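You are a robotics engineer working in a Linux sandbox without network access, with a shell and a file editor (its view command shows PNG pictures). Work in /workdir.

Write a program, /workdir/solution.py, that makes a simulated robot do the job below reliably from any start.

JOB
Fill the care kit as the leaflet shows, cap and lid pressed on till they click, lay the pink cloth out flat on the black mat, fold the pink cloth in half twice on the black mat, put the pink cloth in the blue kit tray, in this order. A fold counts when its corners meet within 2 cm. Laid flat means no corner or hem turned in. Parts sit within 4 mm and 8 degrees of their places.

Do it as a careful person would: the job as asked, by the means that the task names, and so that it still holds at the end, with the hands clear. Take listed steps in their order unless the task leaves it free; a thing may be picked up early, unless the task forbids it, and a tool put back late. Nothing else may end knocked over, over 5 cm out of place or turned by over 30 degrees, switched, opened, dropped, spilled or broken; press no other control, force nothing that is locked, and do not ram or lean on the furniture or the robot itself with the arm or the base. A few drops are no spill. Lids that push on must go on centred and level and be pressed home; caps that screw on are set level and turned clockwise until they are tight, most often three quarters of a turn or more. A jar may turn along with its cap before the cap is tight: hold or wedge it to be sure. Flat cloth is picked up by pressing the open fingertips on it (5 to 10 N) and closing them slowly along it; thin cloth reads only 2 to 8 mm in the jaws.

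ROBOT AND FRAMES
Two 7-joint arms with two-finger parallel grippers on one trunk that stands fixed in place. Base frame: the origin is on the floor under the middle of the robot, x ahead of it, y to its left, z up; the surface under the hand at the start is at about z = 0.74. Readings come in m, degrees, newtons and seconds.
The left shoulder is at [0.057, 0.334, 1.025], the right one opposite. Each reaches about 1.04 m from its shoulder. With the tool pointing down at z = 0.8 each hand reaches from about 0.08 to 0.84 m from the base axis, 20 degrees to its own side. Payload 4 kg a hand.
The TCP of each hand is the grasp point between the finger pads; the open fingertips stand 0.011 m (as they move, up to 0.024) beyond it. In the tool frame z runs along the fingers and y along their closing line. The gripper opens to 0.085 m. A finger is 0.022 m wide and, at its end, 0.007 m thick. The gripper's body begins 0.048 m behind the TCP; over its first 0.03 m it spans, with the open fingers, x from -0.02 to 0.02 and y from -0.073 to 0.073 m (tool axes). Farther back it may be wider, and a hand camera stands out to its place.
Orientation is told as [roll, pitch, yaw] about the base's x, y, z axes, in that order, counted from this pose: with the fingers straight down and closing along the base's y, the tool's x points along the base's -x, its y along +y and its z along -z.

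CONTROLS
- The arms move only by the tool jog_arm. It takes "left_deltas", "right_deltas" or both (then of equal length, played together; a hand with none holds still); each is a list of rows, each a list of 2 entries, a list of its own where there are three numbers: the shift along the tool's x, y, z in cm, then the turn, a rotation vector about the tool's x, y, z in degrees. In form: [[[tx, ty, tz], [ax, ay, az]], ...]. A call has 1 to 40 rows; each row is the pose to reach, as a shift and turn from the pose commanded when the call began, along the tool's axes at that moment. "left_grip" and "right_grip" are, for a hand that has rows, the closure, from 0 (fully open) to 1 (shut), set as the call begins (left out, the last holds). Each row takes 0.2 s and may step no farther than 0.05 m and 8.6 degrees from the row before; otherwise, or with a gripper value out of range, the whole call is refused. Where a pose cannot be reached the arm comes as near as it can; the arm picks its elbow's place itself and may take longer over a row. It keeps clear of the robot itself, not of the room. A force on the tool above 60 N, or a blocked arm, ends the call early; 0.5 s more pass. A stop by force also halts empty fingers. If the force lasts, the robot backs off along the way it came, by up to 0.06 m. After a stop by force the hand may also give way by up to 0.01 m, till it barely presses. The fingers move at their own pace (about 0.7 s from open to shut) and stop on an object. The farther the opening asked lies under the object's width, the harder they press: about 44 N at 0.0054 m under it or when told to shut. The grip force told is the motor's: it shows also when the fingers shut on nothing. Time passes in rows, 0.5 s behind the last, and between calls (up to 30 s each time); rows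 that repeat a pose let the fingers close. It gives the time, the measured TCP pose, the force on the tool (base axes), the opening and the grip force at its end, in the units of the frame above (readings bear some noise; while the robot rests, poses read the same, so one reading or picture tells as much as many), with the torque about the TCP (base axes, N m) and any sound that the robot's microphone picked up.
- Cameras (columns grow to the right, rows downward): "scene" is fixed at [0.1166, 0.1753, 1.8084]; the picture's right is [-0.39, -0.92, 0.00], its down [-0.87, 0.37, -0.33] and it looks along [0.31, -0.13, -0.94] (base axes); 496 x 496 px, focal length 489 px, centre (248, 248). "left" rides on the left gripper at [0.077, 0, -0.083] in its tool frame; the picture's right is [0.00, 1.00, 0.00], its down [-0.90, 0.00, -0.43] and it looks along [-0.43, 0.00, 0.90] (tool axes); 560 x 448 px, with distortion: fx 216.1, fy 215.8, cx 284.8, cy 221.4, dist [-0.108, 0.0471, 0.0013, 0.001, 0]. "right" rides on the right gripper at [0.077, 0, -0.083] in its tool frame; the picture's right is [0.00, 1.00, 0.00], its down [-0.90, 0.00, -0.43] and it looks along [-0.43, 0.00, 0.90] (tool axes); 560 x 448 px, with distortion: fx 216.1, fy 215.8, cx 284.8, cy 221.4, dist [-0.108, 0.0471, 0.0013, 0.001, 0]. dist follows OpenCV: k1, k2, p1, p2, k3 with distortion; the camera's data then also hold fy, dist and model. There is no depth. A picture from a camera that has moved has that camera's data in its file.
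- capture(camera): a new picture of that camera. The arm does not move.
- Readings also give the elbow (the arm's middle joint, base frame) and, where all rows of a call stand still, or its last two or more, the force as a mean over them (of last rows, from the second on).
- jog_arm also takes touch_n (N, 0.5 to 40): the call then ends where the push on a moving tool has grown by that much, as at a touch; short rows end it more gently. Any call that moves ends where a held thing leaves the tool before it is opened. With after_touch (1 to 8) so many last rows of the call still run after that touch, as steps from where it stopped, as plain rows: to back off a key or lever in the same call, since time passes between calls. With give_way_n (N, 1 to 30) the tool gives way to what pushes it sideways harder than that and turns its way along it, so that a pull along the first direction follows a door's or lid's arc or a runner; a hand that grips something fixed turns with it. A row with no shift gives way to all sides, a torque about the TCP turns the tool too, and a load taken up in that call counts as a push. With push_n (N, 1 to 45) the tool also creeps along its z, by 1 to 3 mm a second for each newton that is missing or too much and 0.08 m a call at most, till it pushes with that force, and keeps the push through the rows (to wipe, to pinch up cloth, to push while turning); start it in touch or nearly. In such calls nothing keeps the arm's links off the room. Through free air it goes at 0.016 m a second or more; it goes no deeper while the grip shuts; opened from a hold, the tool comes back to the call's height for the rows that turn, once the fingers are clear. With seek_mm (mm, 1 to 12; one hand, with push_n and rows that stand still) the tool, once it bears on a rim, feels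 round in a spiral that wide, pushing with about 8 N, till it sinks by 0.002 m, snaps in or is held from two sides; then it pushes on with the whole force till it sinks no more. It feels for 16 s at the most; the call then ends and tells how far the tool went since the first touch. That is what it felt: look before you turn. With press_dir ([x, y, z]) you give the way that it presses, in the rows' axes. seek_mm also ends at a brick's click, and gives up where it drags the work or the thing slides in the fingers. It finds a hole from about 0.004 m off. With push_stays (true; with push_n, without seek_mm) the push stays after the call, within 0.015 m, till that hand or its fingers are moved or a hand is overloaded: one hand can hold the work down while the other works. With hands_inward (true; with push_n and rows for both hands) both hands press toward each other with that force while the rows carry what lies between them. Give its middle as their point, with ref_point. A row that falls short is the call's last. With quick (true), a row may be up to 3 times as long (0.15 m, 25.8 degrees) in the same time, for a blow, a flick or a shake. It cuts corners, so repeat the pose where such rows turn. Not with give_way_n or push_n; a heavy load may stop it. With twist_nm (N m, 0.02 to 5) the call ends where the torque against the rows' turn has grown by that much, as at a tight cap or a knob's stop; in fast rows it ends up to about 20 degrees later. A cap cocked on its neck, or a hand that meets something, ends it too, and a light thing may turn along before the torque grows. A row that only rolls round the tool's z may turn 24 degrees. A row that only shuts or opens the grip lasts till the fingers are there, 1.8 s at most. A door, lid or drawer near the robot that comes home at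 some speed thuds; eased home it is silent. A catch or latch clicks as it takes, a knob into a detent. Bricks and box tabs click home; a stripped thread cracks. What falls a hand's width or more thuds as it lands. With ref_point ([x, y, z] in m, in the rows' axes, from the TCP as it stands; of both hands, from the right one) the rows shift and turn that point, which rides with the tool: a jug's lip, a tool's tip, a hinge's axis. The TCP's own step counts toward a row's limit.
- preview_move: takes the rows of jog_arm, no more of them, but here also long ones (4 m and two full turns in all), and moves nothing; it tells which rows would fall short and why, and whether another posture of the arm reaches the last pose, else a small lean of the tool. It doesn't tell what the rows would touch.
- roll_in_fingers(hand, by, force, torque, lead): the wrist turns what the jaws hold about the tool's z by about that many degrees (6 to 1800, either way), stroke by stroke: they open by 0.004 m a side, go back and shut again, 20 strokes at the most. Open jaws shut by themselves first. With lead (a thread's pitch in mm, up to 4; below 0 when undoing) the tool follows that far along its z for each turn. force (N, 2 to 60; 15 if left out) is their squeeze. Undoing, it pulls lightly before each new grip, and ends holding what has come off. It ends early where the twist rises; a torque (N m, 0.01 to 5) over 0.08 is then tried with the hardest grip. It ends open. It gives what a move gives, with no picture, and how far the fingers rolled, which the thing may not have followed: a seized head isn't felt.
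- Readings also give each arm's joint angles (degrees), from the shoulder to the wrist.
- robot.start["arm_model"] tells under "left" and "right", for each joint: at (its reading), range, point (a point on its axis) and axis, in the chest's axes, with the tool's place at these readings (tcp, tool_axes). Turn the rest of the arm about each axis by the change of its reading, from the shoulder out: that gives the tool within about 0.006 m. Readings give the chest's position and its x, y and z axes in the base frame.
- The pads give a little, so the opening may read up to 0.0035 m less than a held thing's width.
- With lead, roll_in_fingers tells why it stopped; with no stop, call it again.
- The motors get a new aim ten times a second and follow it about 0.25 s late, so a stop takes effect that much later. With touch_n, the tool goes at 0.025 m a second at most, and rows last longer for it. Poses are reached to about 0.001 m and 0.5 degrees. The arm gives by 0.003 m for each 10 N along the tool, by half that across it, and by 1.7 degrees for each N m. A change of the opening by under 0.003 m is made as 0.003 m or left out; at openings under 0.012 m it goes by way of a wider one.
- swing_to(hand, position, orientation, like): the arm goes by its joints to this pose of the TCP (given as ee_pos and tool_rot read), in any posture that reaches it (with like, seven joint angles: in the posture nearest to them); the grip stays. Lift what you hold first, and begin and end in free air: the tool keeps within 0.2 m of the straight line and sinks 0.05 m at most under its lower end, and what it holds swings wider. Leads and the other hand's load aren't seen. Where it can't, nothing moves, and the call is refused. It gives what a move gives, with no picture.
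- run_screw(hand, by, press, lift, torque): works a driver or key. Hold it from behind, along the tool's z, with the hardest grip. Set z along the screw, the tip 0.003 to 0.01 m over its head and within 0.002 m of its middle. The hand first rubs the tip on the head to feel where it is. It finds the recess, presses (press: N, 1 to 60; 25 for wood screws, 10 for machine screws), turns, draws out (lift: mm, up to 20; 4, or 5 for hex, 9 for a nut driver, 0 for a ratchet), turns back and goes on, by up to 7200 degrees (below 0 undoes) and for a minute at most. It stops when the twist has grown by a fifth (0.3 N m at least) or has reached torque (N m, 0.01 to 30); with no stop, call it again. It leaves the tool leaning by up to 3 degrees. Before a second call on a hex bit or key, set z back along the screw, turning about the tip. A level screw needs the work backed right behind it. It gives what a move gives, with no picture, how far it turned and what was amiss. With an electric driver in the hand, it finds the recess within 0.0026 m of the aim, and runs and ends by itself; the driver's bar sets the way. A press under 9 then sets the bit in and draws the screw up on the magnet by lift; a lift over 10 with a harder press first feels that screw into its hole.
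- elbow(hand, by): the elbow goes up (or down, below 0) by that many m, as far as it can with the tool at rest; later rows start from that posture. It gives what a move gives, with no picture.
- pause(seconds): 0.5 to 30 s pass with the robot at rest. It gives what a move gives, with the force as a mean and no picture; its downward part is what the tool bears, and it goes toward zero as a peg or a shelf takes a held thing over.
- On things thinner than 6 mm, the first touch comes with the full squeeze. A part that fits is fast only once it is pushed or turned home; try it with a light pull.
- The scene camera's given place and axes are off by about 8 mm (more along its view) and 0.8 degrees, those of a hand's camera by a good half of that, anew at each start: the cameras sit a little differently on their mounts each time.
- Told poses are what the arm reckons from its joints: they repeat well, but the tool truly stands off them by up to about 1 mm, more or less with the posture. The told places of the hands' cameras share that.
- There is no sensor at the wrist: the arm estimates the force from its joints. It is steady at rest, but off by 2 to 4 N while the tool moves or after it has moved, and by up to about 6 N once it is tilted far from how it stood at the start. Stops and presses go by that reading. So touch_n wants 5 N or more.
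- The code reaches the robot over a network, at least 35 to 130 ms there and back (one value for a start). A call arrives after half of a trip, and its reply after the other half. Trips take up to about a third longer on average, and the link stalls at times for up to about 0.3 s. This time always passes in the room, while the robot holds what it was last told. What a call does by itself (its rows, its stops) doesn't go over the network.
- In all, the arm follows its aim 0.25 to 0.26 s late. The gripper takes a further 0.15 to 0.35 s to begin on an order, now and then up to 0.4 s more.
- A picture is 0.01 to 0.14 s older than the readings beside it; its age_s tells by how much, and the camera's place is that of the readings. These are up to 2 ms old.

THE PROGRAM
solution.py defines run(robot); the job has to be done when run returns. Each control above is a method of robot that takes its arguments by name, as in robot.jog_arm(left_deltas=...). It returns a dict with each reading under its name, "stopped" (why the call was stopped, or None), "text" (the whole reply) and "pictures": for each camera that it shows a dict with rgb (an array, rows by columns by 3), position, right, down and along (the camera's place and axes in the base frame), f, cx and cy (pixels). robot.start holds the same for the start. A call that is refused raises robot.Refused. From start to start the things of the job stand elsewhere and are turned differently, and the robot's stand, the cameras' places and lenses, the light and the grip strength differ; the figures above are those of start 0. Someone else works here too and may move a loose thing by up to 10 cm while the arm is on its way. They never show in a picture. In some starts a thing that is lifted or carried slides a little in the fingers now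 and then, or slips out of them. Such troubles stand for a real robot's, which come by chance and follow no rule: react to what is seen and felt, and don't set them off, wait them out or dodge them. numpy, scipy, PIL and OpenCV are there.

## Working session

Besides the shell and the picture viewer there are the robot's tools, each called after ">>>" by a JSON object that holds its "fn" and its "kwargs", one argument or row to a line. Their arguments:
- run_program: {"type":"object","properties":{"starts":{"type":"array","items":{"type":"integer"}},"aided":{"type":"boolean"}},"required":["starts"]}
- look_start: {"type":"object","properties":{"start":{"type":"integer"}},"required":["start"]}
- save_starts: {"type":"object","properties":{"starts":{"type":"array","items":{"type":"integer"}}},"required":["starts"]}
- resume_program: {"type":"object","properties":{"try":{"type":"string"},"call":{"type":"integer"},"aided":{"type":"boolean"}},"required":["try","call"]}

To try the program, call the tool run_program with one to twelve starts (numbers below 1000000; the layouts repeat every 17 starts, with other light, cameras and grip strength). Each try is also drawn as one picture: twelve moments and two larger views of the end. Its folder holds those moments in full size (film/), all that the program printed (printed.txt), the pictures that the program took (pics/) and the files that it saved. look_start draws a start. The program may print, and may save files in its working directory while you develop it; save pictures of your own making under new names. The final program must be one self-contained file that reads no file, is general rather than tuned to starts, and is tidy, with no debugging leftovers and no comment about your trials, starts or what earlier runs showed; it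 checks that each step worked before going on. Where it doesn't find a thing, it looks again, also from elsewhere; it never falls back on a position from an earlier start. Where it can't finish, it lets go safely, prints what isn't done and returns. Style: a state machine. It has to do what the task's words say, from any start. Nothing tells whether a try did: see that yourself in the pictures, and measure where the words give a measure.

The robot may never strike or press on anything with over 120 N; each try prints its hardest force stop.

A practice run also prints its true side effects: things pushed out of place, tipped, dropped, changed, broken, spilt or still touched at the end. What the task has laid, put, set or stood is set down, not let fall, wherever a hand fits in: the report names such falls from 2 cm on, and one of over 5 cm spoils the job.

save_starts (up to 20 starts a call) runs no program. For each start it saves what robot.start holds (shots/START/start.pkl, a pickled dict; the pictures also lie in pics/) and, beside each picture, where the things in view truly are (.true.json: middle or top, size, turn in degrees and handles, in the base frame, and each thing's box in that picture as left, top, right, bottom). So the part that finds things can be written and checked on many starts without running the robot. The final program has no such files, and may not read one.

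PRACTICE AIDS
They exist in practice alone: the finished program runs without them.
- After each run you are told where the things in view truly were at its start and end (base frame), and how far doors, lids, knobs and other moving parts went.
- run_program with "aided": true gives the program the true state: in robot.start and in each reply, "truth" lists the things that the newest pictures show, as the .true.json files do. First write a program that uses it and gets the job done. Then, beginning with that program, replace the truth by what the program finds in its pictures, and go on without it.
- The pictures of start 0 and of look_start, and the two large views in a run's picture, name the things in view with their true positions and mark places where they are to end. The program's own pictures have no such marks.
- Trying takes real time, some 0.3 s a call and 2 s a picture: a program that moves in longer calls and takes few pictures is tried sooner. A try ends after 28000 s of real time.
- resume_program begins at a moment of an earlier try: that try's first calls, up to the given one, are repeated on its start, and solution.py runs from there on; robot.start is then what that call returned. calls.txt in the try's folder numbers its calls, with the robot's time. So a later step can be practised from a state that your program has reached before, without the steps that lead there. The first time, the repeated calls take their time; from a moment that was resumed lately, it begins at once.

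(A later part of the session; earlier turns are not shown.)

```bash
cd /workdir && grep -n -m1 -A14 "STATE fold_twice" runs/079_start13/log.txt | cut -c1-420; grep -n -m1 -A10 "STATE fold_twice" runs/079_start2/log.txt | cut -c1-420; grep -n "meet the other" runs/079_start15/log.txt runs/079_start2/log.txt | cut -c1-400
```

```text
228:STATE fold_twice t=203.8 wall=407
229-  #97 t=207.2 {'left_grip': 0.51} l [603.9, 248.5, 832.8] [0.2, 0.2, 179.5] F=[0.3, -0.2, -0.2] w=42.4/0.0 
230-      cloth [[-89, -178, 1], [-95, 115, 1], [-96, 119, 1], [-95, -179, 1]] 0.52
231-  #98 t=215.4 {'right_grip': 0.51} r [469.5, 153.4, 913.5] [-0.2, -6.7, -23.6] F=[0.7, 0.5, 0.0] w=42.4/0.0 right hand out of reach, approached as far as the arm can: row 20 (row 20: the arm would meet the other arm; short by 0.01 m and 2.0 degrees)
232-      cloth [[-89, -178, 1], [-95, 115, 1], [-96, 119, 1], [-95, -179, 1]] 0.52
233-  #99 t=216.9 {'right_grip': 0.51} r [469.3, 154.2, 912.5] [-0.3, -6.7, -23.6] F=[0.4, -0.6, -1.0] w=42.1/0.2 right hand out of reach, approached as far as the arm can: row 1 (row 1: the arm would meet the other arm; short by 0.031 m and 6.0 degrees)
234-      cloth [[-89, -178, 1], [-95, 115, 1], [-96, 119, 1], [-95, -179, 1]] 0.52
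235-Interrupted: the hand fell short
236-STATE recover t=216.9 wall=419
237-  #100 t=218.2 {'left_grip': 0.53, 'right_grip': 0.53} l [603.7, 248.6, 833.1] [0.2, 0.2, 179.5] F=[0.3, 0.1, -1.2] w=39.5/0.1 r [469.5, 154.0, 912.4] [-0.3, -6.7, -23.7] F=[0.2, -0.6, -0.5] w=39.3/0.1 
238-      cloth [[-89, -178, 1], [-95, 115, 1], [-96, 119, 1], [-95, -179, 1]] 0.52
239-  #101 t=219.3 {} l [603.9, 248.5, 900.4] [0.1, 0.1, 179.5] F=[0.2, 0.5, -1.9] w=39.5/0.0 
240-      cloth [[-89, -178, 1], [-95, 115, 1], [-96, 119, 1], [-95, -179, 1]] 0.52
241-  #102 t=220.3 {} r [469.5, 154.0, 912.4] [-0.3, -6.7, -23.7] F=[0.2, -0.4, -0.4] w=39.3/0.0 
242-      cloth [[-89, -178, 1], [-95, 115, 1], [-96, 119, 1], [-95, -179, 1]] 0.52
272:STATE fold_twice t=239.6 wall=468
273-  #113 t=243.0 {'left_grip': 0.51} l [503.7, 199.2, 832.6] [-0.2, 0.0, 179.6] F=[0.2, 1.6, -0.4] w=42.4/0.0 
274-      cloth [[-95, -177, 1], [-94, 122, 1], [-94, 119, 1], [-95, -179, 2]] 0.52
275-  #114 t=250.6 {'right_grip': 0.51} r [386.6, 35.0, 934.8] [-0.1, -2.4, -44.1] F=[-1.9, 2.0, 3.3] w=42.1/0.1 right hand out of reach, approached as far as the arm can: row 17 (row 17: the arm would meet the other arm; short by 0.009 m and 2.0 degrees)
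276-      cloth [[-95, -177, 1], [-94, 122, 1], [-94, 119, 1], [-95, -179, 2]] 0.52
277-  #115 t=252.1 {'right_grip': 0.51} r [386.6, 35.0, 933.7] [-0.1, -2.4, -44.1] F=[-2.0, 1.9, 2.8] w=42.1/0.0 right hand out of reach, approached as far as the arm can: row 1 (row 1: the arm would meet the other arm; short by 0.028 m and 6.0 degrees)
278-      cloth [[-95, -177, 1], [-94, 122, 1], [-94, 119, 1], [-95, -179, 2]] 0.52
279-Interrupted: the hand fell short
280-STATE recover t=252.1 wall=481
281-  #116 t=253.4 {'left_grip': 0.53, 'right_grip': 0.53} l [503.8, 199.1, 832.9] [-0.2, 0.0, 179.6] F=[0.5, 1.7, -1.0] w=39.3/0.1 r [386.5, 35.0, 933.6] [-0.1, -2.4, -44.1] F=[-1.8, 1.9, 2.8] w=39.3/0.1 
282-      cloth [[-95, -177, 1], [-94, 122, 1], [-94, 119, 1], [-95, -179, 2]] 0.52
runs/079_start15/log.txt:263:  #111 t=250.6 {'right_grip': 0.51} r [471.8, 43.0, 907.3] [0.1, -7.3, -18.2] F=[-0.8, 0.2, -0.3] w=42.3/0.0 right hand out of reach, approached as far as the arm can: row 21 (row 21: the arm would meet the other arm; short by 0.013 m and 4.0 degrees)
runs/079_start15/log.txt:276:  #117 t=256.6 {} r [475.1, 90.7, 906.2] [0.0, -11.4, -0.4] F=[-0.3, 1.7, -0.3] w=42.3/0.0 right hand out of reach, approached as far as the arm can: row 1 (row 1: the arm would meet the other arm; short by 0.014 m and 0.0 degrees)
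runs/079_start15/log.txt:292:  #122 t=273.2 {'right_grip': 0.51} r [471.5, 39.5, 909.2] [-0.4, -7.2, -19.1] F=[-1.0, 0.6, -0.9] w=42.3/0.1 right hand out of reach, approached as far as the arm can: row 21 (row 21: the arm would meet the other arm; short by 0.017 m and 5.0 degrees)
runs/079_start2/log.txt:275:  #114 t=250.6 {'right_grip': 0.51} r [386.6, 35.0, 934.8] [-0.1, -2.4, -44.1] F=[-1.9, 2.0, 3.3] w=42.1/0.1 right hand out of reach, approached as far as the arm can: row 17 (row 17: the arm would meet the other arm; short by 0.009 m and 2.0 degrees)
runs/079_start2/log.txt:277:  #115 t=252.1 {'right_grip': 0.51} r [386.6, 35.0, 933.7] [-0.1, -2.4, -44.1] F=[-2.0, 1.9, 2.8] w=42.1/0.0 right hand out of reach, approached as far as the arm can: row 1 (row 1: the arm would meet the other arm; short by 0.028 m and 6.0 degrees)
```

```bash
cd /workdir && sed -n '/STATE fold_twice/,/STATE stow/p' runs/079_start9/log.txt | grep -v cloth | cut -c1-260
```

```text
STATE fold_twice t=243.3 wall=497
  #113 t=247.0 {'left_grip': 0.51} l [605.3, 199.0, 832.9] [-0.2, 0.1, 179.7] F=[-1.7, -0.4, 0.1] w=42.1/0.1 
  #114 t=252.2 {'right_grip': 0.51} r [477.0, 163.2, 899.4] [0.0, -8.9, -10.5] F=[0.1, -0.6, 0.7] w=42.4/0.0 right hand out of reach, approached as far as the arm can: row 22 (row 22: the arm would meet the other arm; short by 0.013 m and 3.0 degrees) the righ
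  #115 t=253.1 {'right_grip': 0.51} r [483.1, 200.8, 833.5] [-0.1, -11.3, -0.6] F=[-1.1, 0.5, 0.6] w=42.4/0.0 
  #116 capture right
    lies_in True
  #117 t=254.6 {} l [605.1, 199.3, 778.4] [-0.2, 0.1, 179.8] F=[-0.9, -1.2, 2.4] w=42.1/0.0 
  #118 t=256.2 {'left_grip': 0.51} l [606.2, 198.8, 763.4] [-0.1, 0.3, 179.8] F=[-3.1, 1.0, 9.4] w=42.4/0.9 
  #119 t=257.4 {'left_grip': 0.51} l [615.3, 198.1, 763.5] [0.0, 0.0, 179.7] F=[-5.5, 0.5, 7.7] w=42.9/0.8 
  #120 capture right
    hem_shift -4.9
  #121 t=258.9 {'left_grip': 0.51} l [618.7, 198.2, 763.4] [0.0, 0.0, 179.7] F=[-3.9, -0.6, 8.5] w=42.9/0.5 
  #122 capture right
    hem_shift -8.0
  #123 t=260.4 {'left_grip': 0.51} l [622.1, 198.1, 763.6] [0.0, 0.0, 179.7] F=[-5.5, -0.9, 7.5] w=42.9/1.1 
  #124 capture right
    hem_shift -11.2
  #125 t=262.0 {} r [503.0, 200.6, 781.1] [0.1, -11.3, -0.8] F=[0.2, -0.4, 0.7] w=42.4/0.0 
  #126 t=263.5 {'right_grip': 0.51} r [503.2, 201.5, 764.2] [0.1, -11.3, -0.8] F=[-3.0, -0.3, 4.1] w=42.9/0.4 
  #127 capture right
  #128 t=265.2 {'left_grip': 0.58, 'right_grip': 0.58} l [622.9, 198.3, 764.4] [0.0, 0.1, 179.7] F=[-4.7, -0.5, 6.5] w=34.8/0.1 r [503.5, 201.9, 765.4] [0.1, -11.3, -0.4] F=[-0.8, 0.0, 4.2] w=33.5/1.2 
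  #129 t=266.9 {'left_grip': 0.65, 'right_grip': 0.65} l [623.4, 197.9, 764.9] [0.0, 0.2, 179.3] F=[-4.2, -0.5, 6.7] w=29.7/1.2 r [503.9, 201.5, 765.5] [0.0, -11.2, -0.3] F=[0.1, -0.9, 5.8] w=30.5/0.0 
  #130 capture right
  #131 t=272.9 {'left_grip': 0.72, 'right_grip': 0.72} l [623.6, 198.5, 765.4] [0.1, 0.4, 179.4] F=[-3.1, -1.3, 6.8] w=22.7/1.9 r [503.9, 202.4, 766.2] [0.4, -11.4, -0.3] F=[0.0, 0.0, 5.7] w=21.9/0.2 
  #132 t=274.1 {'left_grip': 0.79, 'right_grip': 0.79} l [624.0, 198.2, 765.6] [-0.1, 0.1, 179.4] F=[-3.0, -1.5, 6.4] w=17.5/1.8 r [503.6, 202.1, 766.3] [0.2, -11.3, -0.8] F=[0.3, 1.1, 5.2] w=16.7/1.8 
  #133 t=275.2 {'left_grip': 0.86, 'right_grip': 0.86} l [624.6, 198.0, 765.6] [0.0, 0.4, 179.5] F=[-2.7, -1.3, 8.2] w=10.5/2.7 r [504.1, 202.6, 766.4] [0.1, -11.3, -0.8] F=[0.3, 0.1, 4.0] w=10.8/2.0 
  #134 t=276.4 {'left_grip': 1.0, 'right_grip': 1.0} l [623.6, 198.9, 765.5] [-0.1, 0.2, 179.5] F=[-1.2, -1.4, 4.1] w=2.4/4.4 r [503.9, 200.9, 766.2] [-0.1, -11.3, -0.7] F=[1.4, 0.4, 2.3] w=3.2/3.0 
  #135 t=277.4 {'left_grip': 1.0, 'right_grip': 1.0} l [623.0, 198.9, 768.1] [-0.2, 0.0, 179.5] F=[-1.6, 0.6, -1.5] w=2.4/4.2 r [503.1, 201.5, 769.3] [-0.2, -11.2, -0.7] F=[1.8, -0.7, -1.4] w=2.7/3.2 
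    gather [('left', [-0.0, 0.0, 0.0], 0, 0.0024), ('right', [180.0, -11.0, 0.0], 0, 0.0027)]
  #136 t=279.0 {} l [622.4, 199.2, 804.6] [-0.2, 0.1, 179.5] F=[-1.5, -0.2, -0.6] w=1.9/2.8 r [503.0, 200.7, 804.1] [-0.2, -11.2, -0.7] F=[0.7, -1.1, 0.2] w=2.7/2.8 
  #137 capture right
  #138 t=282.5 {} l [649.0, 294.2, 929.3] [0.2, -0.1, -179.6] F=[-2.8, 0.6, -0.2] w=1.9/3.9 r [526.9, 289.4, 927.7] [8.8, -16.7, 0.7] F=[0.4, -0.8, -0.9] w=2.7/3.0 
  #139 t=287.7 {} l [649.2, 105.1, 773.0] [0.1, 0.1, -179.6] F=[-3.5, 1.7, 4.4] w=2.7/4.7 r [530.2, 106.4, 772.0] [0.3, -11.3, 0.6] F=[0.7, 2.1, 1.0] w=2.7/3.4 
  #140 t=290.1 {'left_grip': 0.65, 'right_grip': 0.65} l [649.2, 105.0, 774.0] [0.2, 0.0, -179.6] F=[-2.2, 0.8, 0.2] w=29.7/0.1 r [529.6, 105.8, 770.2] [-0.1, -11.0, 0.7] F=[0.8, 0.1, -0.4] w=30.0/0.1 
  #141 t=291.1 {} l [648.5, 105.3, 770.6] [0.2, 0.0, -179.6] F=[-0.3, 0.1, 1.3] w=29.7/0.0 r [529.6, 105.8, 770.2] [-0.1, -11.0, 0.7] F=[0.9, 0.0, -0.4] w=30.0/0.0 
  #142 t=292.7 {} l [649.1, 104.8, 827.9] [0.2, 0.0, -179.6] F=[-1.1, 0.5, -0.7] w=29.7/0.0 r [530.5, 105.8, 826.1] [0.3, -11.3, 0.6] F=[-1.5, -0.1, -1.2] w=30.0/0.0 
  #143 t=298.6 {} r [399.0, -400.0, 1050.0] [-0.1, 20.0, -160.2] F=[-0.6, -1.0, 0.1] w=30.0/0.1 
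    trail {'left': 0.0027, 'right': 0.0027}
STATE inspect t=298.6 wall=686
  #144 t=301.2 {'left_grip': 0.0} l [516.0, 229.1, 1067.4] [-0.2, 8.0, -179.9] F=[-1.9, -0.3, 0.8] w=85.3/0.0 
  #145 capture left
  NOTE 23
    open 0.23
  NOTE all29
  NOTE [3,8][7,-21][12,8]
    is_rectangle (True, [147, 154], 0.97)
STATE stow t=301.2 wall=692
```

```bash
cd /workdir && grep -n -A40 -m1 "STATE fold_once" runs/079_start0/log.txt | grep -v cloth | cut -c1-230 | head -22; grep -n "gather" runs/079_start*/log.txt | cut -c1-170; ls runs/079_start0/dbg* | tail -4
```

```text
314:STATE fold_once t=264.1 wall=480
315-  #131 t=269.1 {'left_grip': 0.51} l [465.6, 420.1, 832.1] [-0.3, -0.1, -94.0] F=[0.4, -0.6, 0.1] w=42.2/0.1 
317-  #132 t=273.3 {'right_grip': 0.51} r [446.6, 152.1, 832.6] [0.0, -0.1, -94.2] F=[0.0, -0.3, 1.2] w=41.6/0.1 
319-  #133 capture right
320-    lies_in True
321-  #134 t=274.8 {} l [465.5, 420.4, 778.1] [-0.4, -0.1, -94.0] F=[-0.9, 0.6, -0.4] w=42.2/0.1 r [446.7, 152.5, 778.8] [0.0, -0.1, -94.2] F=[0.6, -1.0, 1.4] w=41.6/0.0 
323-  #135 t=277.2 {'left_grip': 0.51, 'right_grip': 0.51} l [466.9, 421.1, 762.7] [-0.1, 0.2, -94.0] F=[-1.1, -0.3, 9.4] w=41.9/1.3 r [446.5, 152.7, 763.4] [-0.1, 0.0, -94.2] F=[-1.8, -2.7, 10.3] w=41.9/0.9 
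325-  #136 t=278.5 {'left_grip': 0.58, 'right_grip': 0.58} l [466.1, 421.2, 763.9] [-0.1, 0.0, -94.0] F=[-0.8, -0.4, 9.9] w=32.7/2.5 r [447.2, 153.4, 764.2] [0.0, 0.2, -94.2] F=[-1.0, -1.4, 7.4] w=32.3/1.3 
327-  #137 t=280.4 {'left_grip': 0.65, 'right_grip': 0.65} l [467.6, 420.7, 764.1] [0.3, 0.0, -94.4] F=[-0.6, -1.2, 8.1] w=28.4/1.2 r [446.8, 153.5, 764.5] [0.0, 0.4, -94.2] F=[-1.5, -1.3, 7.1] w=29.0/2.4 
329-  #138 t=281.9 {'left_grip': 0.72, 'right_grip': 0.72} l [466.5, 420.8, 764.8] [0.4, 0.1, -94.3] F=[-0.1, -1.7, 10.8] w=21.1/3.0 r [446.9, 153.7, 765.3] [0.0, 0.2, -94.1] F=[-1.0, -0.3, 6.2] w=20.8/1.0 
331-  #139 t=282.9 {'left_grip': 0.79, 'right_grip': 0.79} l [467.6, 421.1, 764.8] [0.1, 0.3, -94.4] F=[0.0, -2.4, 9.5] w=15.8/2.4 r [446.9, 153.9, 765.5] [0.1, 0.4, -94.1] F=[-1.5, -1.7, 7.9] w=16.5/2.8 
333-  #140 t=284.8 {'left_grip': 0.86, 'right_grip': 0.86} l [467.9, 420.8, 764.7] [0.3, 0.3, -94.4] F=[0.7, -1.9, 9.2] w=17.5/4.5 r [446.8, 153.6, 765.5] [0.1, 0.3, -94.1] F=[-1.1, -1.5, 6.9] w=9.2/0.9 
335-  #141 t=286.0 {'left_grip': 1.0, 'right_grip': 1.0} l [466.1, 421.0, 765.0] [0.3, 0.0, -94.0] F=[-2.1, -0.4, 5.0] w=7.9/38.1 r [446.1, 153.4, 765.0] [-0.1, 0.1, -94.1] F=[-0.6, 0.4, 3.8] w=0.0/0.6 
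337-  #142 t=287.4 {'left_grip': 1.0, 'right_grip': 1.0} l [465.8, 419.4, 773.3] [0.2, 0.1, -94.0] F=[-3.0, -0.3, 3.0] w=2.0/17.0 r [446.3, 152.0, 767.6] [-0.1, -0.1, -94.1] F=[0.3, 0.4, -0.9] w=0.0/0.0 stopped in row 2 (right han
339-    gather [('left', [86.0, 0.0, 0.0], 0, 0.002), ('right', [86.0, 0.0, 0.0], 0, 0.0)]
340-  #143 t=288.8 {'left_grip': 0.84, 'right_grip': 0.84} l [467.3, 421.7, 764.8] [0.3, 0.3, -94.0] F=[0.4, 0.4, 7.6] w=13.5/0.2 r [446.0, 151.9, 768.8] [0.0, -0.1, -94.1] F=[0.5, 0.7, -0.5] w=13.9/0.0 
342-  #144 t=290.4 {'left_grip': 0.69, 'right_grip': 0.69} l [467.8, 421.1, 764.4] [0.5, 0.2, -94.0] F=[0.5, 1.1, 5.1] w=26.1/0.6 r [446.0, 151.9, 768.7] [-0.1, -0.1, -94.1] F=[0.5, 0.7, -0.5] w=26.1/0.1 
344-  #145 t=292.0 {'left_grip': 0.55, 'right_grip': 0.55} l [467.8, 421.2, 763.3] [0.2, 0.0, -94.0] F=[1.4, -0.5, 2.4] w=38.0/0.1 r [446.1, 151.9, 767.6] [-0.1, -0.1, -94.1] F=[1.0, 1.0, 1.0] w=38.0/0.0 
346-  #146 t=293.0 {'left_grip': 0.55, 'right_grip': 0.55} l [467.8, 421.2, 763.3] [0.2, 0.0, -94.0] F=[1.3, -0.5, 2.4] w=38.0/0.4 r [446.1, 152.0, 767.8] [-0.1, -0.1, -94.1] F=[1.1, 0.9, 1.0] w=38.0/0.0 
348-  #147 t=294.0 {} l [467.2, 421.3, 763.1] [0.3, 0.2, -94.4] F=[2.6, -0.1, 4.5] w=38.0/1.0 r [446.5, 152.5, 764.0] [-0.1, -0.1, -94.1] F=[-0.4, 0.4, 4.7] w=38.0/0.2 
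350-  #148 t=295.6 {} l [464.4, 420.4, 813.9] [-0.2, 0.2, -94.5] F=[-0.7, -0.2, -0.5] w=37.6/0.1 r [445.8, 152.5, 817.0] [-0.1, -0.1, -94.1] F=[-0.2, 0.7, 0.5] w=38.0/0.0 
352-  #149 t=299.8 {} r [398.7, -400.0, 1049.4] [-0.2, 20.0, -160.2] F=[-0.2, 0.2, -0.1] w=38.0/0.0 
runs/079_start0/log.txt:339:    gather [('left', [86.0, 0.0, 0.0], 0, 0.002), ('right', [86.0, 0.0, 0.0], 0, 0.0)]
runs/079_start0/log.txt:407:    gather [('left', [90.0, 0.0, 0.0], 0, 0.0023), ('right', [90.0, 0.0, 0.0], 0, 0.0003)]
runs/079_start1/log.txt:205:    gather [('left', [-89.0, 0.0, 0.0], 0, 0.0023), ('right', [91.0, 0.0, 0.0], 0, 0.0021)]
runs/079_start1/log.txt:273:    gather [('left', [0.0, 0.0, 0.0], 0, 0.0017), ('right', [180.0, -11.0, 0.0], 0, 0.0021)]
runs/079_start10/log.txt:199:    gather [('left', [-88.0, 0.0, 0.0], 0, 0.002), ('right', [92.0, 0.0, 0.0], 0, 0.002)]
runs/079_start10/log.txt:267:    gather [('left', [1.0, 0.0, 0.0], 0, 0.002), ('right', [181.0, -11.0, 0.0], 0, 0.0025)]
runs/079_start13/log.txt:203:    gather [('left', [91.0, 0.0, 0.0], 0, 0.0023), ('right', [91.0, 9.0, 0.0], 0, 0.0021)]
runs/079_start14/log.txt:349:    gather [('left', [100.0, 0.0, 0.0], -10, 0.0024), ('right', [-20.0, 18.0, 0.0], -55, 0.002)]
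runs/079_start15/log.txt:235:    gather [('left', [83.0, 0.0, 0.0], 0, 0.0024), ('right', [83.0, 0.0, 0.0], 0, 0.0024)]
runs/079_start15/log.txt:334:    gather [('left', [-0.0, 0.0, 0.0], 0, 0.0021), ('right', [180.0, -11.0, 0.0], 0, 0.0028)]
runs/079_start16/log.txt:205:    gather [('left', [-95.0, 0.0, 0.0], 0, 0.0024), ('right', [85.0, 0.0, 0.0], 0, 0.0024)]
runs/079_start16/log.txt:273:    gather [('left', [-1.0, 0.0, 0.0], 0, 0.0021), ('right', [179.0, -11.0, 0.0], 0, 0.0024)]
runs/079_start2/log.txt:247:    gather [('left', [92.0, 0.0, 0.0], 0, 0.0021), ('right', [92.0, 0.0, 0.0], 0, 0.0021)]
runs/079_start2/log.txt:343:    gather [('left', [-0.0, 0.0, 0.0], 0, 0.0021), ('right', [180.0, -11.0, 0.0], 0, 0.0021)]
runs/079_start4/log.txt:283:    gather [('left', [-87.0, 0.0, 0.0], 0, 0.0024), ('right', [93.0, 0.0, 0.0], 0, 0.0024)]
runs/079_start4/log.txt:351:    gather [('left', [-0.0, 0.0, 0.0], 0, 0.0024), ('right', [180.0, -11.0, 0.0], 0, 0.002)]
runs/079_start7/log.txt:181:    gather [('left', [85.0, 0.0, 0.0], 0, 0.0021), ('right', [85.0, 0.0, 0.0], 0, 0.0021)]
runs/079_start7/log.txt:241:    gather [('left', [-0.0, 0.0, 0.0], 0, 0.0021), ('right', [180.0, -11.0, 0.0], 0, 0.0025)]
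runs/079_start9/log.txt:240:    gather [('left', [90.0, 0.0, 0.0], 0, 0.0019), ('right', [90.0, 0.0, 0.0], 0, 0.0024)]
runs/079_start9/log.txt:310:    gather [('left', [-0.0, 0.0, 0.0], 0, 0.0024), ('right', [180.0, -11.0, 0.0], 0, 0.0027)]
runs/079_start0/dbg_123.png
runs/079_start0/dbg_130.png
runs/079_start0/dbg_151.png
runs/079_start0/dbg_158.png
```

```bash
cd /workdir && python3 -c "
import cv2,numpy as np
ims=[cv2.imread(f'runs/079_start0/dbg_{n}.png') for n in (130,151,158)]
cv2.imwrite('v/m.png',np.hstack(ims))"
```

```text
(no output)
```

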